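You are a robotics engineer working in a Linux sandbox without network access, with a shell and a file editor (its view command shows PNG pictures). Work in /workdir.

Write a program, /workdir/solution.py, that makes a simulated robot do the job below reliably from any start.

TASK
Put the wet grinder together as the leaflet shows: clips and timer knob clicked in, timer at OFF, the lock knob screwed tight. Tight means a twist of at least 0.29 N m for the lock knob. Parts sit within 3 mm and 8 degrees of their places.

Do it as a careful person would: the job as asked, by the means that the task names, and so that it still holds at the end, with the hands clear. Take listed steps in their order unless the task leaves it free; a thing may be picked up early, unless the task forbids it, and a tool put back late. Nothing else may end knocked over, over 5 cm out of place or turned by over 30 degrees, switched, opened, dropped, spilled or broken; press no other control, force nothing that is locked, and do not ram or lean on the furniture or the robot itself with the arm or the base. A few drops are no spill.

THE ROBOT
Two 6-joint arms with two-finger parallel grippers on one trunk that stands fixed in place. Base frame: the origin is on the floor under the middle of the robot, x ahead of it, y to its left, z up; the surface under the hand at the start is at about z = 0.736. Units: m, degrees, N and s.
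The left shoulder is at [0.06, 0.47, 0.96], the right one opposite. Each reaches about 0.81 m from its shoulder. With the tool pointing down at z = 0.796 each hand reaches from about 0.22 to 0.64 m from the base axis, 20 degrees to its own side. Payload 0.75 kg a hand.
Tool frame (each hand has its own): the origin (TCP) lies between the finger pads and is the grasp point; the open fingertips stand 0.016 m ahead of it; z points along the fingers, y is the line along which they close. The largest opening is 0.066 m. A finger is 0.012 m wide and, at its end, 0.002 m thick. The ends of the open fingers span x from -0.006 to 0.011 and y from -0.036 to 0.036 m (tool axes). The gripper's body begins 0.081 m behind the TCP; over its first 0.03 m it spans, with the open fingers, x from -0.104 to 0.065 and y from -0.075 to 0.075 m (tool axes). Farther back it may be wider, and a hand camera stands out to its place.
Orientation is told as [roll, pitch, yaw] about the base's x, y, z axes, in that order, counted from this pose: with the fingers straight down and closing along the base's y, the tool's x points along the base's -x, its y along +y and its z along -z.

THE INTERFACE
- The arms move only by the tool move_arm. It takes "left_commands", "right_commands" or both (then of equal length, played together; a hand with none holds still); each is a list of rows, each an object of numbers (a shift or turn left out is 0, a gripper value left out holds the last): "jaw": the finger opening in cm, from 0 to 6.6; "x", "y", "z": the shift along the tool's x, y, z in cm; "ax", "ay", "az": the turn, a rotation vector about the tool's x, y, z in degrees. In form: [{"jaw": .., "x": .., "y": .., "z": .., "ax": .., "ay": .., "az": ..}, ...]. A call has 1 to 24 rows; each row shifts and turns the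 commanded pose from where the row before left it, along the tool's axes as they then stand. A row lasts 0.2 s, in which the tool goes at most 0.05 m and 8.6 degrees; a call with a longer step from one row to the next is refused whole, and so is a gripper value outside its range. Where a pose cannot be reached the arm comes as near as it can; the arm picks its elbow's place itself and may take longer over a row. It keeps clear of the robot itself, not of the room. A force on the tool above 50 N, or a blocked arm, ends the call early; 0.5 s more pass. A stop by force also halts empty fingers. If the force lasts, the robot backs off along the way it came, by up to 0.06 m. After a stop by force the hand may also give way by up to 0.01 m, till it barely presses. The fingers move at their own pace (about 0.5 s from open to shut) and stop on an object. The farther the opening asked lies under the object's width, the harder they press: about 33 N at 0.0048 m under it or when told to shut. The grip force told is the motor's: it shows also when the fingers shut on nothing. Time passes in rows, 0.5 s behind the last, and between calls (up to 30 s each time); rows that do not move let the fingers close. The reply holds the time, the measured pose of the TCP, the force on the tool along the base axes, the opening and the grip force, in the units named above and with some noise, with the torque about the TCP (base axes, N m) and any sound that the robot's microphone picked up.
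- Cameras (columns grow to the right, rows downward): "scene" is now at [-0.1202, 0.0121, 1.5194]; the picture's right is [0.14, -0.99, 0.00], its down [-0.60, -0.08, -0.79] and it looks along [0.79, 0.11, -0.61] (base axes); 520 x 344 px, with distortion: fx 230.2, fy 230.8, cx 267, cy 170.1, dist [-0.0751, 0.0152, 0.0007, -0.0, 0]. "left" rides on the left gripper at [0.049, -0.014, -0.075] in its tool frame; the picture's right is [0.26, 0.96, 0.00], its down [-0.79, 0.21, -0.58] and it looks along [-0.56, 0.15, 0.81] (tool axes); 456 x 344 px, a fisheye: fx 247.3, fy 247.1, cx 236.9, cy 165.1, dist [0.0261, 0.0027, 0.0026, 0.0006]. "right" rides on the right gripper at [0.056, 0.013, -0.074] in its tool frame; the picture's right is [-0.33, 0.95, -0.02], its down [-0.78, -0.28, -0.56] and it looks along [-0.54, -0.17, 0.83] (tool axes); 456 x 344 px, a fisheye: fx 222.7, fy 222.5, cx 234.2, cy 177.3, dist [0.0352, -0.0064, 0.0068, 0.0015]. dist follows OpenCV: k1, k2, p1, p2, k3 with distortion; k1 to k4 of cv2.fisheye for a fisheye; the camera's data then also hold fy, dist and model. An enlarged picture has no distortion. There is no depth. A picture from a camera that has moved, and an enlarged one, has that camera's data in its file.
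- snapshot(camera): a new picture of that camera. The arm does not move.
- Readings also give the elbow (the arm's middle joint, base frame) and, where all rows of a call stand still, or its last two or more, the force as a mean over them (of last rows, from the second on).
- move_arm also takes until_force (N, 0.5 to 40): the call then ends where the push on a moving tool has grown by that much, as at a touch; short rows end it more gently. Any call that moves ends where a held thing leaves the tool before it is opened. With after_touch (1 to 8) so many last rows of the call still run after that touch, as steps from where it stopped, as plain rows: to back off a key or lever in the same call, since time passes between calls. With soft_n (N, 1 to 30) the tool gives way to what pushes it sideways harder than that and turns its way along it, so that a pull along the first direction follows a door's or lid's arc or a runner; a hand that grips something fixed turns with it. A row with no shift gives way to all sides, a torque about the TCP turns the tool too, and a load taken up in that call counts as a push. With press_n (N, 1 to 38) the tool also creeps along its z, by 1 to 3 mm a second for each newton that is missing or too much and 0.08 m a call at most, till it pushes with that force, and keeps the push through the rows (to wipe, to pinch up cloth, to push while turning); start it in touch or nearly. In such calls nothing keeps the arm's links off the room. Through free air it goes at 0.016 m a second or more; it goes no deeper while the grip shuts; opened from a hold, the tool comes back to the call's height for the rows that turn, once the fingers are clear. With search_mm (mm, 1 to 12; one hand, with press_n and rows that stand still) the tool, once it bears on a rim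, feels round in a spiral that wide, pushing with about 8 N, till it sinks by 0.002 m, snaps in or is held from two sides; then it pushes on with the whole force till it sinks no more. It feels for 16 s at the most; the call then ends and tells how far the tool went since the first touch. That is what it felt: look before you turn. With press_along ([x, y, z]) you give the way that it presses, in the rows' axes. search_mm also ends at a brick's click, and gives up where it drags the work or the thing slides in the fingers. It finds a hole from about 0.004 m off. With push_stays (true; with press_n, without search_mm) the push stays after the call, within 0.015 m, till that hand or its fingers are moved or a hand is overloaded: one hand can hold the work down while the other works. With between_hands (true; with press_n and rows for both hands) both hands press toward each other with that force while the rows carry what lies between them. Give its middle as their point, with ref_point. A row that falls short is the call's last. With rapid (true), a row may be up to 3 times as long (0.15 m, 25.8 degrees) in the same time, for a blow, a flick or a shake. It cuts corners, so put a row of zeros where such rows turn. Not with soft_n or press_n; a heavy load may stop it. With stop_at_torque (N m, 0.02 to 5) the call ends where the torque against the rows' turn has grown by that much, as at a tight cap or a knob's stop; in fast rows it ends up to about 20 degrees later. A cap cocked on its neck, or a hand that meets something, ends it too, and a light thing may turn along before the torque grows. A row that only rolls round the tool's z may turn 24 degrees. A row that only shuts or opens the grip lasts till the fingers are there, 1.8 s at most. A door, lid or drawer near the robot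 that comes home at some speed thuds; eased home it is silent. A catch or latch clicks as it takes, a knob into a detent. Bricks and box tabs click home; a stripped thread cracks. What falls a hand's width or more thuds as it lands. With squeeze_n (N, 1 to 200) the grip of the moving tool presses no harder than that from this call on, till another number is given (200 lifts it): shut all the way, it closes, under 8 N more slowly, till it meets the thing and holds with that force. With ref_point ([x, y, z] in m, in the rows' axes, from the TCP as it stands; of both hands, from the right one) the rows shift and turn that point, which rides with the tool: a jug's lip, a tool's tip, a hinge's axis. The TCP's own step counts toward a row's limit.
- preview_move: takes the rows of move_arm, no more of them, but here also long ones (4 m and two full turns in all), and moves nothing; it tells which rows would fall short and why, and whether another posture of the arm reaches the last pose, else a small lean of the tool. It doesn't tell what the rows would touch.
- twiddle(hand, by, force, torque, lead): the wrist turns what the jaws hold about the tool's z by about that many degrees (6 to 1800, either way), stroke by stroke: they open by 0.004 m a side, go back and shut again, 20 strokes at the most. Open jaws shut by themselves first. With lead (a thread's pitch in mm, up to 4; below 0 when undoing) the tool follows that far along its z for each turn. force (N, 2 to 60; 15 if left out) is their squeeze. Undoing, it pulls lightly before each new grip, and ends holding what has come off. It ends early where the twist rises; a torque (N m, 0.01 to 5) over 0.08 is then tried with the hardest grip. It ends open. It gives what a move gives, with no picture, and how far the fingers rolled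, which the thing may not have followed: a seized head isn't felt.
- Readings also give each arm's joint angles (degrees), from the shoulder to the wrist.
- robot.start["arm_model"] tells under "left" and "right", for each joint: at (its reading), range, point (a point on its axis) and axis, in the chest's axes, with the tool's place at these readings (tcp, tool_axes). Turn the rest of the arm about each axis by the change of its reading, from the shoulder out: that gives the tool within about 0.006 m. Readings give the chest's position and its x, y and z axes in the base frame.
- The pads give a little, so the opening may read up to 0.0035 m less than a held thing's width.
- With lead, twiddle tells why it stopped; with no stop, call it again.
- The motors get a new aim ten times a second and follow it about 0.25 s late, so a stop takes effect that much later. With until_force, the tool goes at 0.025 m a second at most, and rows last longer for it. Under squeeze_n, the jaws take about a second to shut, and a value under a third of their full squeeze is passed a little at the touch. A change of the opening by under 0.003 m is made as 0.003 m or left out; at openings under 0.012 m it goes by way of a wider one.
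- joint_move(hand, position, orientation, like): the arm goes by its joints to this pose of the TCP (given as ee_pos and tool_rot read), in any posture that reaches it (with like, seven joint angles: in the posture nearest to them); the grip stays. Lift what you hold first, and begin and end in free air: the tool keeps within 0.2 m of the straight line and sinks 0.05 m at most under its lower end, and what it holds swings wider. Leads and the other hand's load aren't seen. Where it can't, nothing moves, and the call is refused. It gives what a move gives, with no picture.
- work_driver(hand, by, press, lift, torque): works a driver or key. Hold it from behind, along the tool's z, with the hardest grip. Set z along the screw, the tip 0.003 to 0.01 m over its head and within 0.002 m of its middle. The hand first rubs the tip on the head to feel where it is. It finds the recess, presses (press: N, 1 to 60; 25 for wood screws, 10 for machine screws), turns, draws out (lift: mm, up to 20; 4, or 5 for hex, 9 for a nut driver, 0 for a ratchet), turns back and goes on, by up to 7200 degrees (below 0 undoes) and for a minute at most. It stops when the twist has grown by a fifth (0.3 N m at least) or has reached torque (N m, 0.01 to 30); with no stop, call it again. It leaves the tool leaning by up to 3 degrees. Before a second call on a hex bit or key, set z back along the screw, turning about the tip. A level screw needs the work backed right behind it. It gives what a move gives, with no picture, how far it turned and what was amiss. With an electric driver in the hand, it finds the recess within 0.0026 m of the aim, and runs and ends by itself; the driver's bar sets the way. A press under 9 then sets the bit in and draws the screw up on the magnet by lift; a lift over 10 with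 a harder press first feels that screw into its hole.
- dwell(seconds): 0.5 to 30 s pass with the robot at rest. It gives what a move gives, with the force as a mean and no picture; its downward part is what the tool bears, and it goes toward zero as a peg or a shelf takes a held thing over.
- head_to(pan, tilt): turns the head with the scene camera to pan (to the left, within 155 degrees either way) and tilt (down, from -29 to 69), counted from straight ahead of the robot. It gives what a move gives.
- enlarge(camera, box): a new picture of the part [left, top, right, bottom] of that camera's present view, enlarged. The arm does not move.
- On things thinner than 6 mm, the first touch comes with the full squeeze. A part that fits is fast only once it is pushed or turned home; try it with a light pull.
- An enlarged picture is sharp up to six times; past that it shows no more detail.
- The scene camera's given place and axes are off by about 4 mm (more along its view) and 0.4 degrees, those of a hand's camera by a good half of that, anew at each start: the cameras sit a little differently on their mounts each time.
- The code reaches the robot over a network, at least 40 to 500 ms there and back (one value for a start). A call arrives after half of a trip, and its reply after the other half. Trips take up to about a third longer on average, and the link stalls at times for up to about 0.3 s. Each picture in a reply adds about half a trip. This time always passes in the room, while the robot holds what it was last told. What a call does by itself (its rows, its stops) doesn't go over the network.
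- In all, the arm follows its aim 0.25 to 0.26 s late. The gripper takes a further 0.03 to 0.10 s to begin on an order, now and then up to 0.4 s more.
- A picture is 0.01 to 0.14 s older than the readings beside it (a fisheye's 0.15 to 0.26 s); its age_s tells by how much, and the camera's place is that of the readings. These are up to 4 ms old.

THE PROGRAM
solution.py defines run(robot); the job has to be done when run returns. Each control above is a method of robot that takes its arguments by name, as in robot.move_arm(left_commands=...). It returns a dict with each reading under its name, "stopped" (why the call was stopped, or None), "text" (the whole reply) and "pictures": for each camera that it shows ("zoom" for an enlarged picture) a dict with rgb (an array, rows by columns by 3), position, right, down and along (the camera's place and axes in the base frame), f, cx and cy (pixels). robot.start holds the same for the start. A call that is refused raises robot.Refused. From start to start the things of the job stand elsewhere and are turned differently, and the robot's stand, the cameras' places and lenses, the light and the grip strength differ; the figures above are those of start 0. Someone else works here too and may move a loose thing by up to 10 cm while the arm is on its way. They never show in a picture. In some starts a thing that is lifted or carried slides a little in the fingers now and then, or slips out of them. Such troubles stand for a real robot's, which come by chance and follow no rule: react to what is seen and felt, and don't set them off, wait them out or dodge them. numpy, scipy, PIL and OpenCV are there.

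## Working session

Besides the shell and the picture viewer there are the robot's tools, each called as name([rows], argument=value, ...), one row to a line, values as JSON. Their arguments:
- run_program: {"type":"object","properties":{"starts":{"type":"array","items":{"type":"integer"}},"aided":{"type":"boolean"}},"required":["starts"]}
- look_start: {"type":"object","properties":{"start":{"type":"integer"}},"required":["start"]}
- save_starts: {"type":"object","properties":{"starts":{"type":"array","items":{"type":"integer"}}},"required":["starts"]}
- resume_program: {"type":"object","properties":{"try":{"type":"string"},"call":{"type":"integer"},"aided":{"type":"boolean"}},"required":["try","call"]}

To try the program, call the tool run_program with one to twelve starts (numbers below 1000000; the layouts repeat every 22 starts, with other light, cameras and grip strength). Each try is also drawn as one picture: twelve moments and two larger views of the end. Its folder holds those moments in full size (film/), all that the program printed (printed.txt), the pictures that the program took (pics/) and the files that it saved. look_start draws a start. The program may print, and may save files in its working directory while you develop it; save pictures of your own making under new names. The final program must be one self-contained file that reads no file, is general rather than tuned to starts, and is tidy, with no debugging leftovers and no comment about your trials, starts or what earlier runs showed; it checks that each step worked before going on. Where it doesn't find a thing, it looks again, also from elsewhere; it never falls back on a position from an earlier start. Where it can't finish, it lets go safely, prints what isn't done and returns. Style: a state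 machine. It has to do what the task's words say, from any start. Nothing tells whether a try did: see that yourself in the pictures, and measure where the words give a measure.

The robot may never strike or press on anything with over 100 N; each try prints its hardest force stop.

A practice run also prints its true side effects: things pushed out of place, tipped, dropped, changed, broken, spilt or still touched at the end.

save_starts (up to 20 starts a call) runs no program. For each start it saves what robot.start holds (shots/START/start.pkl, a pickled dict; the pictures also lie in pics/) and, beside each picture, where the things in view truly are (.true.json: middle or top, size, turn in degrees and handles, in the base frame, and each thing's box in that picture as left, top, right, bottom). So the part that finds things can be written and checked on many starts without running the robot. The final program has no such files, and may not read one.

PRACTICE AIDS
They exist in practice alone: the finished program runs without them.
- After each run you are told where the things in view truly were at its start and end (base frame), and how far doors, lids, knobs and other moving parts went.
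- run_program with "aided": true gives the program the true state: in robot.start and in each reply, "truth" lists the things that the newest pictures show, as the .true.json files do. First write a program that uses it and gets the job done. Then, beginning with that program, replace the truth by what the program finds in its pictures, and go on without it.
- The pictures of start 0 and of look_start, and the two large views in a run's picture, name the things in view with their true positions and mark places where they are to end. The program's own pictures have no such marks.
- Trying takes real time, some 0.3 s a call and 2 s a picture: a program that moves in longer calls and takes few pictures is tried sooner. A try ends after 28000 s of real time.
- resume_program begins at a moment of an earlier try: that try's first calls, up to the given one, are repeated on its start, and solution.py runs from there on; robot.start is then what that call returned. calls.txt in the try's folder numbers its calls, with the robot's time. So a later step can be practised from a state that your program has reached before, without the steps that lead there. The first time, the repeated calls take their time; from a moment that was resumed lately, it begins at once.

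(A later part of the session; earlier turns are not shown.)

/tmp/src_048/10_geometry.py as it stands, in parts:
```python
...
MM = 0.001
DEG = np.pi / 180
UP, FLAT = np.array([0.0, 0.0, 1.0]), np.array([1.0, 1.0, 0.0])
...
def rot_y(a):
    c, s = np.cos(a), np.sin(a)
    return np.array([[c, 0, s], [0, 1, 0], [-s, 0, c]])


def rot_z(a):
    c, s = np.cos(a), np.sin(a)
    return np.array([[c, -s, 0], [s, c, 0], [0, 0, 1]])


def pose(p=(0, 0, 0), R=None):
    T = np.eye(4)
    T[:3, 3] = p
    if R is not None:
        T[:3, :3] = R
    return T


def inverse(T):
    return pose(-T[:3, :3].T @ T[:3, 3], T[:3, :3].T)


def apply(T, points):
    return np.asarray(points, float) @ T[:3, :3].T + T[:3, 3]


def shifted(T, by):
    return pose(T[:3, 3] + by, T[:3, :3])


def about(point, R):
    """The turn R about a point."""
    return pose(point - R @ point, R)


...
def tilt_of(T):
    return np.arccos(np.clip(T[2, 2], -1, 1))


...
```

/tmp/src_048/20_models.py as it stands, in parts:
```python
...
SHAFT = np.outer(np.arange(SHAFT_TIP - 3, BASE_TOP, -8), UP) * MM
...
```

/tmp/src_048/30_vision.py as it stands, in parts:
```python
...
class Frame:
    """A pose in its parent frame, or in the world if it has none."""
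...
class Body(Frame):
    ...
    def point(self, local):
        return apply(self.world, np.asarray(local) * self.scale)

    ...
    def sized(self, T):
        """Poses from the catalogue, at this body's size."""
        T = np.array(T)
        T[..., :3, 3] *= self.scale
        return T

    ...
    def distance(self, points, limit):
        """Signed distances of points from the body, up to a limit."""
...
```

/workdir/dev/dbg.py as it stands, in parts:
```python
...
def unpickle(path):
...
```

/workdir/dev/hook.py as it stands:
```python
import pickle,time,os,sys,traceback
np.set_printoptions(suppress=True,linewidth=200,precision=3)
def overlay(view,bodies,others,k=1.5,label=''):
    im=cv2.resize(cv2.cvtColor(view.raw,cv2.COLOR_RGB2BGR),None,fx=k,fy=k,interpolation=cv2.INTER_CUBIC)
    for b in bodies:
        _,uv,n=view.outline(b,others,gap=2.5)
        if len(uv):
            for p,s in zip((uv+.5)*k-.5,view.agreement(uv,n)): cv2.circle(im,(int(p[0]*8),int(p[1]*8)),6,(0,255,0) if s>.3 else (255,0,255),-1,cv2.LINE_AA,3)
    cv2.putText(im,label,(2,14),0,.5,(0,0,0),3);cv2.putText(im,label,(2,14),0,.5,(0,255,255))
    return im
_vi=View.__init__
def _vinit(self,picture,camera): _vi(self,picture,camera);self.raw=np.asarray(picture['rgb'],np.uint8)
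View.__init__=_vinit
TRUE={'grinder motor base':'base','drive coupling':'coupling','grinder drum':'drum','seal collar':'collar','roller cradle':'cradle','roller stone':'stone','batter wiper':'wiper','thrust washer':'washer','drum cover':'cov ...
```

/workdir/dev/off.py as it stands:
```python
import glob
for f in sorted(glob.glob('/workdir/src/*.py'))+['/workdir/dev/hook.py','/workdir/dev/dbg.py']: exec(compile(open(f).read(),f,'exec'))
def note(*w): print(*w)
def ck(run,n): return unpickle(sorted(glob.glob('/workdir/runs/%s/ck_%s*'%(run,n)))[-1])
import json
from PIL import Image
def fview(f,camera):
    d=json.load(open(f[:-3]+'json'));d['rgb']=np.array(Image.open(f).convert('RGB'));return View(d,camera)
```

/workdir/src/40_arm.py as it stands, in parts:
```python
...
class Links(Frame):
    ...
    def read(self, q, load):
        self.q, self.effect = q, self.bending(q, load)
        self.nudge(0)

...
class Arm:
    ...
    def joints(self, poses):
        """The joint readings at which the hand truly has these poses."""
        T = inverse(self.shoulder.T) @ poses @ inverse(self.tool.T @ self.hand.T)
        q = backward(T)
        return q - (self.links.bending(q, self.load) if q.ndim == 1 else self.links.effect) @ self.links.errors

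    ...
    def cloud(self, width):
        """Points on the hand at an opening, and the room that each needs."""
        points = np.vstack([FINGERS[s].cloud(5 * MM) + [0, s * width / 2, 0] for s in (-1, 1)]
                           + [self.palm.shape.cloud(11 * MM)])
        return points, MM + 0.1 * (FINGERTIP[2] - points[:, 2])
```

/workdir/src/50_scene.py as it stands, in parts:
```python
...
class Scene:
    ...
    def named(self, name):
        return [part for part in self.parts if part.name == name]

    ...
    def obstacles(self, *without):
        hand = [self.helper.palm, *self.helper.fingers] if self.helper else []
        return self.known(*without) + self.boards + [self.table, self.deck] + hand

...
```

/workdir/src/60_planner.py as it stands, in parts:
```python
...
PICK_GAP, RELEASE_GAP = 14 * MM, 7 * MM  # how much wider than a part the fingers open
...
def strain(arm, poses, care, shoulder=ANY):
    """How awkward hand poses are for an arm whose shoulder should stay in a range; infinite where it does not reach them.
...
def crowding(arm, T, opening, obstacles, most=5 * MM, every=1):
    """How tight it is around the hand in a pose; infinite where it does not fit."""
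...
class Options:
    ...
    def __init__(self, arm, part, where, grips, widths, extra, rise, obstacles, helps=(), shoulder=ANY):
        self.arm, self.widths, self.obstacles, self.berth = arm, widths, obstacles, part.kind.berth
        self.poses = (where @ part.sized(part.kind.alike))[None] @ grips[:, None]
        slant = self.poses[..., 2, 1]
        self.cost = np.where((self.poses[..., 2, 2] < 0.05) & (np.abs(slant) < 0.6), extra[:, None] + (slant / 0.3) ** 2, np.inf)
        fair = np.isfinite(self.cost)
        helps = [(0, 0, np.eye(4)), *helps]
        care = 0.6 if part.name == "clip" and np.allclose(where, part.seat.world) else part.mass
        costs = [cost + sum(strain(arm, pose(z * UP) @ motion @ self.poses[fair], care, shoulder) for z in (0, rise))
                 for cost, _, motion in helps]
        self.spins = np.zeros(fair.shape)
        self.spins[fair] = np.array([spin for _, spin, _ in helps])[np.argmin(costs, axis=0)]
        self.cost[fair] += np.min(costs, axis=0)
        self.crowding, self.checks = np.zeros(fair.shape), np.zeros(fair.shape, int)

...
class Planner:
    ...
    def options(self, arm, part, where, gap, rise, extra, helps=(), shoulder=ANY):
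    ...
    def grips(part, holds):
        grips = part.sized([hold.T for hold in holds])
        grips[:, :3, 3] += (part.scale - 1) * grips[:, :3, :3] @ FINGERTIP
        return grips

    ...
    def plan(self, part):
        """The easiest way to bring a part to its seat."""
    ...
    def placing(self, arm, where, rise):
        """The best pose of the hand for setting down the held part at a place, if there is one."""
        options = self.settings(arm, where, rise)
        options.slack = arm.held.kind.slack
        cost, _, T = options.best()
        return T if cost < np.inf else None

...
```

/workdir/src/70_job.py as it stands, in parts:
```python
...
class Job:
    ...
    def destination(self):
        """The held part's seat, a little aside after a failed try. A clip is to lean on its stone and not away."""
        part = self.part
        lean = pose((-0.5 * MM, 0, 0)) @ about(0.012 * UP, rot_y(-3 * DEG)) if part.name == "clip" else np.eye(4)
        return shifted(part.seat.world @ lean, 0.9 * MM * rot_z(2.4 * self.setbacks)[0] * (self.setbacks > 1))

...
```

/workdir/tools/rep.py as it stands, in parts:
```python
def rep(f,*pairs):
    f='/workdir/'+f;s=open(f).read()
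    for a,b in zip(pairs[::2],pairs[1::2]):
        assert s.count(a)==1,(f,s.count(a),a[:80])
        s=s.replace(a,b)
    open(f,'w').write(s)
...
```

```bash
cd /workdir && sed -n 60,110p src/30_vision.py; grep -n "seat.world" src/*.py
```

```text
        local = self.local(points)
        near = (np.abs(local - self.shape.middle) < self.shape.half + limit).all(-1)
        distance = np.full(near.shape, limit)
        if near.any():
            distance[near] = np.minimum(self.shape.distance(local[near]) * self.scale, limit)
        return distance

    def hides(self, points, eye):
        return self.shape.hides(self.local(points), self.local(eye))


class Part(Body):
    def __init__(self, kind):
        super().__init__(kind.shape)
        self.kind, self.name, self.mass = kind, kind.name, kind.mass
        self.found = self.handled = self.fast = self.lost_at_seat = False
        self.done = kind.name == "base"
        self.seat = None
        self.last_seen = []

    def lose(self):
        self.found, self.last_seen = self.done, [self.at] + self.last_seen[:3]
        self.lost_at_seat |= bool(self.seat) and np.linalg.norm((self.at - self.seat.at) * FLAT) < 0.03

    def offset(self, place):
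        """The twist that takes a place to the part, in the axes of the place's parent."""
        T = self.seen_from(place.parent) @ self.sized(self.kind.alike)
        return difference(T[(T[:, :3, :3] * place.T[:3, :3]).sum((1, 2)).argmax()], place.T)

    def seated(self):
        """Whether it is in its place, though perhaps not yet pressed or screwed home."""
        play = 8 if self.name == "drum" else 3.5
        return bool(self.seat) and (np.abs(self.offset(self.seat)) < spread((play, play, max(play, self.kind.proud + 0.5)), 6)).all()

    @property
    def entry(self):
        return self.kind.entry * self.scale

    def cloud(self):
        return self.shape.cloud(float(np.clip(self.shape.reach / 14, 2 * MM, 12 * MM))) * self.scale

    def resting(self, spot, R):
        """Its pose when it lies, turned by R, with its middle over a spot of the ground."""
        p = spot - R @ self.shape.middle * self.scale
        p[2] = spot[2] - (self.cloud() @ R[2]).min()
        return pose(p, R)


def camera_pose(picture):
    u, _, vt = np.linalg.svd(np.array([picture["right"], picture["down"], picture["along"]]).T)
    return pose(picture["position"], u @ vt)
src/60_planner.py:65:        care = 0.6 if part.name == "clip" and np.allclose(where, part.seat.world) else part.mass
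src/60_planner.py:131:        bottom = apply(part.seat.world, part.cloud())[:, 2].min()
src/60_planner.py:170:            options = self.options(arm, part, part.seat.world, RELEASE_GAP, part.entry + 7 * MM, own, self.spins(part), lower[arm])
src/70_job.py:166:        return shifted(part.seat.world @ lean, 0.9 * MM * rot_z(2.4 * self.setbacks)[0] * (self.setbacks > 1))
src/70_job.py:213:        arm, inward = self.arm, -self.part.seat.world[:3, 0]
src/70_job.py:424:        self.bearing = self.planner.placing(arm, part.seat.world, part.entry + 7 * MM)
src/70_job.py:453:            if not self.look_at_held() or self.planner.placing(arm, part.seat.world, 0) is None:
```

```bash
cd /workdir && PYTHONPATH=tools python - <<'E'
from rep import *
rep('src/30_vision.py',
'''    @property
    def entry(self):
''',
'''    @property
    def goal(self):
        """The pose in which it is best put into its seat. A clip is to lean on its stone and not away."""
        lean = pose((-0.5 * MM, 0, 0)) @ about(0.012 * UP, rot_y(-3 * DEG))
        return self.seat.world @ lean if self.name == "clip" else self.seat.world

    @property
    def entry(self):
''')
rep('src/60_planner.py',"np.allclose(where, part.seat.world)","np.allclose(where, part.goal)",
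"self.options(arm, part, part.seat.world, RELEASE_GAP","self.options(arm, part, part.goal, RELEASE_GAP")
rep('src/70_job.py',
'''        """The held part's seat, a little aside after a failed try. A clip is to lean on its stone and not away."""
        part = self.part
        lean = pose((-0.5 * MM, 0, 0)) @ about(0.012 * UP, rot_y(-3 * DEG)) if part.name == "clip" else np.eye(4)
        return shifted(part.seat.world @ lean, 0.9''',
'''        """Where the held part is to go, a little aside after a failed try."""
        return shifted(self.part.goal, 0.9''',
"self.planner.placing(arm, part.seat.world, part.entry","self.planner.placing(arm, part.goal, part.entry",
"self.planner.placing(arm, part.seat.world, 0)","self.planner.placing(arm, part.goal, 0)")
E
cat > /tmp/t.py <<'E'
exec(open('/workdir/dev/off.py').read())
import time,sys
from multiprocessing import Pool
def one(f):
    J=unpickle(f);p=J.part;old=J.plan
    taken=[o.seat.T for o in J.scene.named('clip') if o.done];plans=[]
    t=time.time()
    for T in p.sized(p.kind.seats):
        if not any(np.allclose(T,o,atol=.01) for o in taken):
            p.seat=Frame(T,J.scene.cradle);plans.append(J.planner.plan(p))
    n=min(plans,key=lambda q:q.cost)
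    def el(q):
        p.seat=q.seat
        if q.stopover is not None: return 'STOP'
        H=about(J.scene.base.at,rot_z(q.spin))@p.goal@p.sized(p.kind.alike)@q.grip
        return [int(x) for x in q.arm.joints(H)[:,2]/DEG]
    d=lambda q:'%s %.1f lean%.0f %s sp%.0f'%(q.arm.side[0],q.cost,180-tilt_of(q.hand)/DEG,el(q),q.spin/DEG)
    return ' '.join([f[14:33],'rest%.0f'%(tilt_of(p.world)/DEG),'|',d(old),'|',d(n),'%.0fs'%(time.time()-t)])
F=[f for f in sorted(glob.glob('/workdir/runs/04[58]_start*/ck_*pick_clip*')) if unpickle(f).plan.stopover is None]
for f in F: print(one(f),flush=True)
E
nproc; python /tmp/t.py
```

```text
2
045_start23/ck_196_ rest90 | r 2.7 lean58 [59, 11] sp0 | r 3.1 lean62 [53, 11] sp0 1s
045_start23/ck_248_ rest90 | r 3.1 lean58 [58, 11] sp0 | r 3.2 lean62 [53, 11] sp0 1s
045_start25/ck_191_ rest90 | l 3.6 lean58 [65, 11] sp0 | l 5.1 lean62 [61, 11] sp0 2s
045_start25/ck_221_ rest0 | r 6.0 lean4 [29, 53] sp0 | r 6.1 lean8 [58, 11] sp0 1s
045_start29/ck_299_ rest90 | l 8.5 lean58 [50, 10] sp0 | l 9.7 lean58 [50, 10] sp0 3s
045_start29/ck_350_ rest0 | r 4.9 lean0 [39, 33] sp0 | r 2.5 lean8 [11, 53] sp0 0s
045_start30/ck_217_ rest90 | l 1.8 lean62 [61, 77] sp0 | l 1.9 lean62 [72, 11] sp0 1s
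045_start30/ck_263_ rest91 | l 3.2 lean67 [63, 76] sp0 | l 3.2 lean67 [70, 23] sp0 1s
045_start32/ck_178_ rest90 | r 1.9 lean66 [55, 96] sp0 | r 2.2 lean66 [72, 11] sp0 1s
045_start32/ck_224_ rest90 | r 2.0 lean70 [67, 11] sp0 | r 1.9 lean70 [67, 11] sp0 1s
045_start33/ck_229_ rest90 | l 2.6 lean58 [52, 11] sp0 | l 3.5 lean58 [52, 11] sp0 11s
045_start33/ck_296_ rest90 | l 15.4 lean58 [52, 11] sp0 | r 39.2 lean20 STOP sp0 10s
045_start44/ck_218_ rest90 | l 4.8 lean58 [49, 11] sp0 | l 5.2 lean58 [49, 11] sp0 1s
045_start44/ck_276_ rest90 | l 4.4 lean58 [57, 11] sp0 | l 4.9 lean62 [50, 11] sp0 0s
048_start24/ck_199_ rest90 | r 2.4 lean58 [55, 11] sp0 | r 3.2 lean62 [49, 11] sp0 10s
048_start24/ck_248_ rest0 | r 2.4 lean8 [68, 36] sp0 | r 10.0 lean8 [40, 66] sp0 0s
048_start26/ck_198_ rest90 | r 3.2 lean58 [51, 11] sp0 | r 3.3 lean58 [51, 11] sp0 1s
048_start26/ck_261_ rest2 | r 3.9 lean8 [39, 66] sp0 | l 4.9 lean31 [52, 11] sp15 1s
048_start26/ck_296_ rest0 | r 0.6 lean4 [60, 41] sp0 | r 2.0 lean32 [11, 53] sp0 1s
048_start27/ck_220_ rest90 | r 4.3 lean58 [55, 11] sp0 | r 5.1 lean62 [50, 11] sp0 14s
048_start27/ck_263_ rest90 | r 10.9 lean78 [33, 79] sp0 | r 31.7 lean20 STOP sp0 13s
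048_start28/ck_207_ rest90 | l 2.8 lean58 [57, 11] sp0 | l 3.0 lean62 [53, 11] sp0 10s
048_start28/ck_254_ rest90 | r 5.9 lean58 [53, 11] sp0 | r 33.3 lean58 [53, 11] sp0 10s
048_start31/ck_169_ rest0 | r 0.1 lean8 [69, 47] sp0 | r 0.3 lean4 [65, 54] sp0 1s
048_start31/ck_198_ rest0 | r 1.0 lean28 [11, 58] sp0 | r 0.9 lean28 [11, 58] sp0 0s
048_start45/ck_203_ rest90 | r 2.6 lean58 [56, 11] sp0 | r 3.2 lean62 [50, 11] sp0 1s
048_start45/ck_243_ rest90 | r 2.7 lean58 [55, 11] sp0 | r 5.6 lean58 [55, 11] sp0 1s
048_start45/ck_273_ rest1 | r 2.8 lean8 [40, 68] sp0 | r 7.8 lean4 [49, 63] sp0 1s
048_start54/ck_195_ rest90 | r 2.0 lean70 [57, 91] sp0 | r 2.1 lean70 [57, 91] sp0 1s
048_start54/ck_239_ rest90 | r 2.2 lean70 [66, 11] sp0 | r 3.2 lean58 [77, 11] sp0 0s
```

```bash
cd /workdir && PYTHONPATH=tools python - <<'E'
from rep import *
rep('src/60_planner.py',
"""        care = 0.6 if part.name == "clip" and np.allclose(where, part.goal) else part.mass
        costs = [cost + sum(strain(arm, pose(z * UP) @ motion @ self.poses[fair], care, shoulder) for z in (0, rise))
""",
"""        care, poses = part.mass, self.poses[fair]
        if part.name == "clip" and np.allclose(where, part.seat.world):
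            care, poses = 0.6, part.goal @ inverse(where) @ poses
        costs = [cost + sum(strain(arm, pose(z * UP) @ motion @ poses, care, shoulder) for z in (0, rise))
""",
"self.options(arm, part, part.goal, RELEASE_GAP","self.options(arm, part, part.seat.world, RELEASE_GAP")
rep('src/70_job.py',
"self.planner.placing(arm, part.goal, part.entry","self.planner.placing(arm, part.seat.world, part.entry",
"self.planner.placing(arm, part.goal, 0)","self.planner.placing(arm, part.seat.world, 0)")
E
python /tmp/t.py | cut -c1-130
```

```text
045_start23/ck_196_ rest90 | r 2.7 lean58 [59, 11] sp0 | r 2.6 lean58 [59, 11] sp0 1s
045_start23/ck_248_ rest90 | r 3.1 lean58 [58, 11] sp0 | r 3.0 lean58 [58, 11] sp0 1s
045_start25/ck_191_ rest90 | l 3.6 lean58 [65, 11] sp0 | l 3.6 lean58 [65, 11] sp0 1s
045_start25/ck_221_ rest0 | r 6.0 lean4 [29, 53] sp0 | r 8.4 lean32 [42, 11] sp-180 1s
045_start29/ck_299_ rest90 | l 8.5 lean58 [50, 10] sp0 | l 8.7 lean58 [50, 10] sp0 3s
045_start29/ck_350_ rest0 | r 4.9 lean0 [39, 33] sp0 | r 9.2 lean32 [11, 45] sp-165 1s
045_start30/ck_217_ rest90 | l 1.8 lean62 [61, 77] sp0 | l 1.9 lean62 [61, 77] sp0 1s
045_start30/ck_263_ rest91 | l 3.2 lean67 [63, 76] sp0 | l 3.2 lean67 [63, 76] sp0 1s
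045_start32/ck_178_ rest90 | r 1.9 lean66 [55, 96] sp0 | r 1.9 lean70 [59, 93] sp0 1s
045_start32/ck_224_ rest90 | r 2.0 lean70 [67, 11] sp0 | r 1.9 lean70 [67, 11] sp0 1s
045_start33/ck_229_ rest90 | l 2.6 lean58 [52, 11] sp0 | l 2.4 lean58 [52, 11] sp0 1s
045_start33/ck_296_ rest90 | l 15.4 lean58 [52, 11] sp0 | l 15.1 lean58 [52, 11] sp0 1s
045_start44/ck_218_ rest90 | l 4.8 lean58 [49, 11] sp0 | l 4.7 lean58 [49, 11] sp0 1s
045_start44/ck_276_ rest90 | l 4.4 lean58 [57, 11] sp0 | l 4.3 lean58 [57, 11] sp0 1s
048_start24/ck_199_ rest90 | r 2.4 lean58 [55, 11] sp0 | r 2.2 lean58 [55, 11] sp0 1s
048_start24/ck_248_ rest0 | r 2.4 lean8 [68, 36] sp0 | r 8.7 lean8 [40, 66] sp0 1s
048_start26/ck_198_ rest90 | r 3.2 lean58 [51, 11] sp0 | r 3.1 lean58 [51, 11] sp0 1s
048_start26/ck_261_ rest2 | r 3.9 lean8 [39, 66] sp0 | l 4.7 lean31 [52, 11] sp15 2s
048_start26/ck_296_ rest0 | r 0.6 lean4 [60, 41] sp0 | r 2.2 lean32 [11, 53] sp0 1s
048_start27/ck_220_ rest90 | r 4.3 lean58 [55, 11] sp0 | r 4.2 lean58 [55, 11] sp0 18s
048_start27/ck_263_ rest90 | r 10.9 lean78 [33, 79] sp0 | r 24.3 lean78 [33, 79] sp0 14s
048_start28/ck_207_ rest90 | l 2.8 lean58 [57, 11] sp0 | l 2.7 lean58 [57, 11] sp0 1s
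048_start28/ck_254_ rest90 | r 5.9 lean58 [53, 11] sp0 | r 5.8 lean58 [53, 11] sp0 1s
048_start31/ck_169_ rest0 | r 0.1 lean8 [69, 47] sp0 | r 0.7 lean4 [65, 54] sp0 1s
048_start31/ck_198_ rest0 | r 1.0 lean28 [11, 58] sp0 | r 0.9 lean28 [11, 58] sp0 0s
048_start45/ck_203_ rest90 | r 2.6 lean58 [56, 11] sp0 | r 2.5 lean58 [56, 11] sp0 1s
048_start45/ck_243_ rest90 | r 2.7 lean58 [55, 11] sp0 | r 2.6 lean58 [55, 11] sp0 1s
048_start45/ck_273_ rest1 | r 2.8 lean8 [40, 68] sp0 | r 6.3 lean4 [49, 63] sp0 1s
048_start54/ck_195_ rest90 | r 2.0 lean70 [57, 91] sp0 | r 2.0 lean70 [57, 91] sp0 1s
048_start54/ck_239_ rest90 | r 2.2 lean70 [66, 11] sp0 | r 2.2 lean70 [66, 11] sp0 1s
```

```bash
cd /workdir && cat > /tmp/t2.py <<'E'
exec(open('/workdir/dev/off.py').read())
for r,n in (('048_start28','254'),('045_start33','296'),('048_start24','248'),('045_start25','221'),('048_start45','273')):
    J=ck(r,n+'_pick');p=J.part;q=J.plan;a=q.arm;p.seat=q.seat
    out=[]
    for h,T in zip(p.kind.holds,J.planner.grips(p,p.kind.holds)):
        H=p.goal@T;lean=np.degrees(np.arcsin((inverse(p.seat.world)@H)[0,2]))
        if -14<lean<40 and T[2,2]<0:
            pts,need=a.cloud(q.width+RELEASE_GAP);obs=J.scene.obstacles(p)
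            d=[(b.distance(apply(H,pts),.02).min()/MM,getattr(b,'name','')) for b in obs]
            sh=a.palm.shape.distance(apply(inverse(H),J.scene.base.point(SHAFT))).min()/MM
            out.append((round(lean),'%.1f'%crowding(a,H,q.width+RELEASE_GAP,obs),'%.1f %s'%min(d,key=lambda x:x[0]),'%.0f'%sh))
    print(r,p.scale,sorted(out))
    out=[]
    for h,T in zip(p.kind.holds,J.planner.grips(p,p.kind.holds)):
        H=p.goal@p.kind.alike[1]@T;lean=np.degrees(np.arcsin((inverse(p.seat.world)@H)[0,2]))
        if -14<lean<40 and T[2,2]<0:
            pts,need=a.cloud(q.width+RELEASE_GAP);obs=J.scene.obstacles(p)
            d=[(b.distance(apply(H,pts),.02).min()/MM,getattr(b,'name','')) for b in obs]
            sh=a.palm.shape.distance(apply(inverse(H),J.scene.base.point(SHAFT))).min()/MM
            out.append((round(lean),'%.1f'%crowding(a,H,q.width+RELEASE_GAP,obs),'%.1f %s'%min(d,key=lambda x:x[0]),'%.0f'%sh))
    print('   ',sorted(out))
E
python /tmp/t2.py | tr -d "'" | cut -c1-520
```

```text
048_start28 0.9844828497503999 [(-13, 122.3, -0.3 drum, 42), (-13, 330.8, -1.0 drum, 44), (-9, 168.1, -0.5 drum, 38), (-9, 216.8, -0.7 drum, 36), (-5, 34.9, 0.6 drum, 33), (-5, 58.4, 0.1 drum, 30), (-1, 47.3, 0.1 stone, 25), (3, 67.0, -0.0 stone, 19), (7, 39.0, 0.2 stone, 15), (11, 19.3, 0.3 stone, 11), (11, 21.5, 0.3 stone, 13), (15, 32.6, 0.2 stone, 9), (15, 7.6, 0.5 stone, 7), (19, 40.7, 0.1 stone, 6), (19, 44.8, 0.7 stone, 4), (23, 187.8, 0.1 stone, 2), (27, inf, -2.0 base, -1), (31, inf, -0.8 base, -3), (35, i
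    [(-13, 276.5, -0.9 drum, 61), (-13, 48.9, 0.3 drum, 63), (-9, 10.5, 1.5 drum, 57), (-9, 49.8, 0.3 drum, 55), (-5, 2.5, 2.5 stone, 52), (-5, 25.2, 0.3 stone, 49), (-1, 47.3, 0.1 stone, 44), (3, 67.0, -0.0 stone, 38), (7, 39.0, 0.2 stone, 34), (11, 19.3, 0.3 stone, 30), (11, 21.5, 0.3 stone, 32), (15, 32.6, 0.2 stone, 28), (15, 7.6, 0.5 stone, 26), (19, 3.2, 0.7 stone, 23), (19, 40.7, 0.1 stone, 25), (23, 44.7, 0.1 stone, 21), (27, 44.0, 0.1 stone, 18), (31, 38.7, 0.2 stone, 16), (35, 29.8, 0.2 stone, 14)]
045_start33 0.9947353972686217 [(-13, 182.8, -0.6 drum, 43), (-13, 270.0, -0.8 drum, 45), (-9, 114.4, -0.3 drum, 40), (-9, 156.1, -0.5 drum, 37), (-5, 27.9, 0.9 drum, 34), (-5, 88.1, -0.2 stone, 31), (-1, 126.2, -0.3 stone, 26), (3, 155.9, -0.5 stone, 21), (7, 109.1, -0.3 stone, 16), (11, 52.4, 0.1 stone, 15), (11, 71.4, -0.1 stone, 12), (15, 42.6, 0.1 stone, 9), (15, 77.3, -0.1 stone, 11), (19, 22.3, 0.3 stone, 7), (19, 75.7, -0.1 stone, 7), (23, 121.5, -0.3 stone, 7), (27, 119.2, -0.3 stone, 7), (31, 108.9, -0.3 
    [(-13, 219.0, -0.7 drum, 60), (-13, 41.8, 0.4 drum, 62), (-9, 49.0, 0.1 stone, 54), (-9, 7.9, 1.7 drum, 56), (-5, 2.2, 2.2 stone, 51), (-5, 88.1, -0.2 stone, 48), (-1, 126.2, -0.3 stone, 43), (3, 155.9, -0.5 stone, 38), (7, 109.1, -0.3 stone, 33), (11, 52.4, 0.1 stone, 32), (11, 71.4, -0.1 stone, 29), (15, 42.6, 0.1 stone, 25), (15, 77.3, -0.1 stone, 28), (19, 22.3, 0.3 stone, 22), (19, 75.7, -0.1 stone, 24), (23, 121.5, -0.3 stone, 21), (27, 119.2, -0.3 stone, 18), (31, 108.9, -0.3 stone, 15), (35, 91.9, -0.2 
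048_start24 0.9677694975948667 [(-13, 162.3, -0.5 drum, 44), (-13, 444.0, -1.3 drum, 46), (-9, 109.9, -0.3 drum, 38), (-9, 433.6, -1.3 drum, 41), (-5, 151.3, -0.4 drum, 33), (-5, 71.9, -0.1 drum, 35), (-1, 93.5, -0.2 stone, 27), (3, 122.1, -0.3 stone, 22), (7, 83.5, -0.1 stone, 18), (11, 2.5, 0.8 stone, 16), (11, 52.8, 0.1 stone, 14), (15, 30.0, 0.2 stone, 10), (15, 7.5, 0.5 stone, 12), (19, 14.6, 0.4 stone, 7), (19, 27.6, 0.3 stone, 9), (23, 63.0, -0.0 stone, 5), (27, 158.0, -0.0 stone, 3), (31, inf, -0.1 stone, -
    [(-13, 181.1, -0.5 drum, 61), (-13, 380.6, -1.1 drum, 64), (-9, 214.7, -0.7 drum, 56), (-9, 56.2, 0.1 drum, 58), (-5, 12.2, 1.4 drum, 53), (-5, 52.1, 0.1 stone, 50), (-1, 93.5, -0.2 stone, 45), (3, 122.1, -0.3 stone, 39), (7, 83.5, -0.1 stone, 35), (11, 2.5, 0.8 stone, 34), (11, 52.8, 0.1 stone, 31), (15, 30.0, 0.2 stone, 27), (15, 7.5, 0.5 stone, 30), (19, 14.6, 0.4 stone, 24), (19, 27.6, 0.3 stone, 26), (23, 63.0, -0.0 stone, 23), (27, 64.2, -0.0 stone, 20), (31, 85.3, -0.1 stone, 17), (35, 71.6, -0.1 stone, 
045_start25 0.9831765469943915 [(-13, 122.0, -0.3 drum, 46), (-13, 384.7, -1.1 drum, 48), (-9, 297.2, -0.9 drum, 40), (-9, 316.5, -1.0 drum, 42), (-5, 215.6, -0.7 drum, 34), (-5, 98.1, -0.2 drum, 37), (-1, 36.8, 0.6 drum, 29), (3, 6.3, 1.6 stone, 24), (7, 1.6, 1.8 stone, 19), (11, 0.0, 1.9 stone, 18), (11, 0.5, 2.0 stone, 15), (15, 0.0, 1.8 stone, 14), (15, 0.1, 2.2 stone, 11), (19, 0.3, 1.8 stone, 10), (19, 1.9, 2.3 stone, 8), (23, 3.3, 1.7 stone, 7), (27, 36.4, 1.7 stone, 4), (31, 56.9, 1.5 base, 3), (35, 102.9, 
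    [(-13, 164.9, -0.5 drum, 63), (-13, 245.2, -0.8 drum, 61), (-9, 174.6, -0.5 drum, 55), (-9, 30.2, 0.7 drum, 57), (-5, 29.0, 0.9 drum, 49), (-5, 5.8, 2.0 drum, 52), (-1, 6.2, 1.7 stone, 44), (3, 2.4, 1.6 stone, 38), (7, 0.6, 1.8 stone, 34), (11, 0.0, 1.9 stone, 33), (11, 0.1, 2.0 stone, 30), (15, 0.0, 1.8 stone, 29), (15, 0.0, 2.2 stone, 26), (19, 0.0, 1.8 stone, 25), (19, 0.0, 2.4 stone, 23), (23, 0.0, 1.7 stone, 22), (27, 0.0, 1.7 stone, 19), (31, 0.0, 1.8 stone, 16), (35, 0.9, 1.9 stone, 14)]
048_start45 1.0072405477681203 [(-13, 260.2, -0.8 drum, 42), (-13, 266.1, -0.8 drum, 40), (-9, 105.4, -0.2 drum, 36), (-9, 350.3, -1.1 drum, 34), (-5, 317.6, -1.0 drum, 31), (-5, 51.9, 0.2 drum, 28), (-1, 23.7, 0.6 stone, 22), (3, 9.5, 0.5 stone, 17), (7, 3.4, 0.7 stone, 13), (11, 2.1, 0.9 stone, 8), (11, 2.3, 0.8 stone, 11), (15, 3.0, 0.7 stone, 7), (15, 34.4, 1.0 base, 4), (19, 497.5, 1.3 stone, 2), (19, 56.4, 0.7 stone, 3), (23, 497.5, 0.7 stone, 2), (27, 497.5, 0.7 stone, 2), (31, 530.9, 0.7 stone, 2), (35, 719
    [(-13, 238.4, -0.7 drum, 60), (-13, 244.8, -0.8 drum, 62), (-9, 48.3, 0.3 drum, 56), (-9, 59.0, 0.0 drum, 54), (-5, 19.1, 1.3 drum, 51), (-5, 29.4, 0.8 stone, 48), (-1, 4.7, 0.6 stone, 43), (3, 9.5, 0.5 stone, 37), (7, 3.4, 0.7 stone, 33), (11, 2.1, 0.9 stone, 28), (11, 2.3, 0.8 stone, 31), (15, 1.2, 1.1 stone, 25), (15, 3.0, 0.7 stone, 27), (19, 0.6, 1.3 stone, 21), (19, 3.5, 0.7 stone, 23), (23, 3.9, 0.7 stone, 20), (27, 3.8, 0.7 stone, 17), (31, 3.3, 0.7 stone, 14), (35, 2.7, 0.8 stone, 12)]
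```

```bash
cd /workdir && PYTHONPATH=tools python - <<'E'
from rep import *
rep('src/60_planner.py',
"""        care, poses = part.mass, self.poses[fair]
        if part.name == "clip" and np.allclose(where, part.seat.world):
            care, poses = 0.6, part.goal @ inverse(where) @ poses
        costs = [cost + sum(strain(arm, pose(z * UP) @ motion @ poses, care, shoulder) for z in (0, rise))
""",
"""        costs = [cost + sum(strain(arm, pose(z * UP) @ motion @ self.poses[fair], care, shoulder) for z in (0, rise))
""",
"""        self.arm, self.widths, self.obstacles, self.berth = arm, widths, obstacles, part.kind.berth
""",
"""        care = part.mass
        if part.name == "clip" and np.allclose(where, part.seat.world):
            care, where, obstacles = 0.6, part.goal, [body for body in obstacles if body.name != "stone"]
        self.arm, self.widths, self.obstacles, self.berth = arm, widths, obstacles, part.kind.berth
""")
E
python /tmp/t.py | cut -c1-130
```

```text
045_start23/ck_196_ rest90 | r 2.7 lean58 [59, 11] sp0 | r 2.8 lean62 [53, 11] sp0 1s
045_start23/ck_248_ rest90 | r 3.1 lean58 [58, 11] sp0 | r 3.2 lean62 [53, 11] sp0 1s
045_start25/ck_191_ rest90 | l 3.6 lean58 [65, 11] sp0 | l 4.9 lean62 [61, 11] sp0 2s
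045_start25/ck_221_ rest0 | r 6.0 lean4 [29, 53] sp0 | r 6.1 lean8 [58, 11] sp0 0s
045_start29/ck_299_ rest90 | l 8.5 lean58 [50, 10] sp0 | l 9.7 lean62 [52, 10] sp-30 3s
045_start29/ck_350_ rest0 | r 4.9 lean0 [39, 33] sp0 | r 2.5 lean8 [11, 53] sp0 0s
045_start30/ck_217_ rest90 | l 1.8 lean62 [61, 77] sp0 | l 1.8 lean62 [61, 77] sp0 1s
045_start30/ck_263_ rest91 | l 3.2 lean67 [63, 76] sp0 | l 3.1 lean67 [63, 76] sp0 1s
045_start32/ck_178_ rest90 | r 1.9 lean66 [55, 96] sp0 | r 1.9 lean70 [59, 93] sp0 1s
045_start32/ck_224_ rest90 | r 2.0 lean70 [67, 11] sp0 | r 1.9 lean70 [67, 11] sp0 1s
045_start33/ck_229_ rest90 | l 2.6 lean58 [52, 11] sp0 | l 2.9 lean58 [52, 11] sp0 1s
045_start33/ck_296_ rest90 | l 15.4 lean58 [52, 11] sp0 | l 3.1 lean58 [52, 11] sp0 0s
045_start44/ck_218_ rest90 | l 4.8 lean58 [49, 11] sp0 | l 5.2 lean58 [49, 11] sp0 1s
045_start44/ck_276_ rest90 | l 4.4 lean58 [57, 11] sp0 | l 4.9 lean62 [50, 11] sp0 0s
048_start24/ck_199_ rest90 | r 2.4 lean58 [55, 11] sp0 | r 3.1 lean62 [49, 11] sp0 1s
048_start24/ck_248_ rest0 | r 2.4 lean8 [68, 36] sp0 | r 3.0 lean0 [56, 54] sp0 0s
048_start26/ck_198_ rest90 | r 3.2 lean58 [51, 11] sp0 | r 3.3 lean58 [51, 11] sp0 1s
048_start26/ck_261_ rest2 | r 3.9 lean8 [39, 66] sp0 | l 4.9 lean31 [52, 11] sp15 1s
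048_start26/ck_296_ rest0 | r 0.6 lean4 [60, 41] sp0 | r 2.0 lean32 [11, 53] sp0 1s
048_start27/ck_220_ rest90 | r 4.3 lean58 [55, 11] sp0 | r 4.9 lean62 [50, 11] sp0 2s
048_start27/ck_263_ rest90 | r 10.9 lean78 [33, 79] sp0 | r 6.1 lean62 [52, 11] sp-135 2s
048_start28/ck_207_ rest90 | l 2.8 lean58 [57, 11] sp0 | l 3.0 lean62 [53, 11] sp0 1s
048_start28/ck_254_ rest90 | r 5.9 lean58 [53, 11] sp0 | r 4.7 lean58 [53, 11] sp0 1s
048_start31/ck_169_ rest0 | r 0.1 lean8 [69, 47] sp0 | r 0.2 lean4 [65, 54] sp0 1s
048_start31/ck_198_ rest0 | r 1.0 lean28 [11, 58] sp0 | r 0.9 lean28 [11, 58] sp0 1s
048_start45/ck_203_ rest90 | r 2.6 lean58 [56, 11] sp0 | r 3.2 lean62 [50, 11] sp0 1s
048_start45/ck_243_ rest90 | r 2.7 lean58 [55, 11] sp0 | r 2.8 lean62 [50, 11] sp0 1s
048_start45/ck_273_ rest1 | r 2.8 lean8 [40, 68] sp0 | r 4.8 lean4 [49, 63] sp0 1s
048_start54/ck_195_ rest90 | r 2.0 lean70 [57, 91] sp0 | r 2.0 lean70 [57, 91] sp0 1s
048_start54/ck_239_ rest90 | r 2.2 lean70 [66, 11] sp0 | r 2.2 lean70 [66, 11] sp0 0s
```

```bash
cd /workdir && sed -i 's/care, where, obstacles = 0.6,/care, where, obstacles = 1.2,/' src/60_planner.py && python /tmp/t.py | cut -d'|' -f3 | paste - - | cut -c1-130; cat tools/simall.sh
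```

```text
 r 2.9 lean62 [53, 11] sp0 1s	 r 3.4 lean62 [53, 11] sp0 1s
 l 4.9 lean62 [61, 11] sp0 2s	 r 6.1 lean8 [58, 11] sp0 0s
 l 10.0 lean62 [52, 10] sp-30 3s	 r 2.7 lean8 [11, 53] sp0 0s
 l 1.8 lean62 [61, 77] sp0 1s	 l 3.1 lean67 [63, 76] sp0 1s
 r 1.9 lean70 [59, 93] sp0 1s	 r 1.9 lean70 [67, 11] sp0 1s
 l 3.2 lean58 [52, 11] sp0 1s	 l 3.4 lean58 [52, 11] sp0 0s
 l 5.9 lean58 [49, 11] sp0 1s	 l 5.5 lean62 [50, 11] sp0 0s
 r 3.9 lean62 [49, 11] sp0 1s	 r 3.1 lean0 [56, 54] sp0 0s
 r 3.7 lean58 [51, 11] sp0 1s	 l 4.9 lean31 [57, 11] sp30 1s
 r 2.2 lean32 [11, 53] sp0 1s	 r 5.5 lean62 [50, 11] sp0 2s
 r 6.2 lean62 [56, 11] sp-150 1s	 l 3.2 lean62 [53, 11] sp0 1s
 r 4.9 lean58 [53, 11] sp0 0s	 r 0.3 lean4 [65, 54] sp0 1s
 r 0.9 lean28 [11, 58] sp0 0s	 r 3.3 lean58 [56, 11] sp0 1s
 r 3.1 lean58 [55, 11] sp0 1s	 r 5.6 lean4 [49, 63] sp0 1s
 r 2.0 lean70 [57, 91] sp0 1s	 r 2.2 lean70 [66, 11] sp0 0s
export OMP_NUM_THREADS=1
python dev/sim.py 0 1 2 3 4 5 > /tmp/a.txt 2>&1 &  python dev/sim.py 6 7 8 9 10 11 > /tmp/b.txt 2>&1; wait; cat /tmp/a.txt /tmp/b.txt
```

```bash
cd /workdir && sed -i 's/care, where, obstacles = 1.2,/care, where, obstacles = 1.0,/' src/60_planner.py && cat /tmp/x.py && python tools/build.py dev/hook.py dev/dbg.py /tmp/x.py && rm -rf /tmp/src_056 && cp -r src /tmp/src_056 && cat dev/hook.py | head -30; df -h /workdir | tail -1
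```

```text
STOP=lambda s,p:False
2737 lines
import pickle,time,os,sys,traceback
np.set_printoptions(suppress=True,linewidth=200,precision=3)
def overlay(view,bodies,others,k=1.5,label=''):
    im=cv2.resize(cv2.cvtColor(view.raw,cv2.COLOR_RGB2BGR),None,fx=k,fy=k,interpolation=cv2.INTER_CUBIC)
    for b in bodies:
        _,uv,n=view.outline(b,others,gap=2.5)
        if len(uv):
            for p,s in zip((uv+.5)*k-.5,view.agreement(uv,n)): cv2.circle(im,(int(p[0]*8),int(p[1]*8)),6,(0,255,0) if s>.3 else (255,0,255),-1,cv2.LINE_AA,3)
    cv2.putText(im,label,(2,14),0,.5,(0,0,0),3);cv2.putText(im,label,(2,14),0,.5,(0,255,255))
    return im
_vi=View.__init__
def _vinit(self,picture,camera): _vi(self,picture,camera);self.raw=np.asarray(picture['rgb'],np.uint8)
View.__init__=_vinit
TRUE={'grinder motor base':'base','drive coupling':'coupling','grinder drum':'drum','seal collar':'collar','roller cradle':'cradle','roller stone':'stone','batter wiper':'wiper','thrust washer':'washer','drum cover':'cover','axle clip':'clip','lock knob':'lock knob','timer knob':'timer knob','pressure sleeve':'sleeve'}
/dev/vda        252G  8.4G   73G  11% /
```

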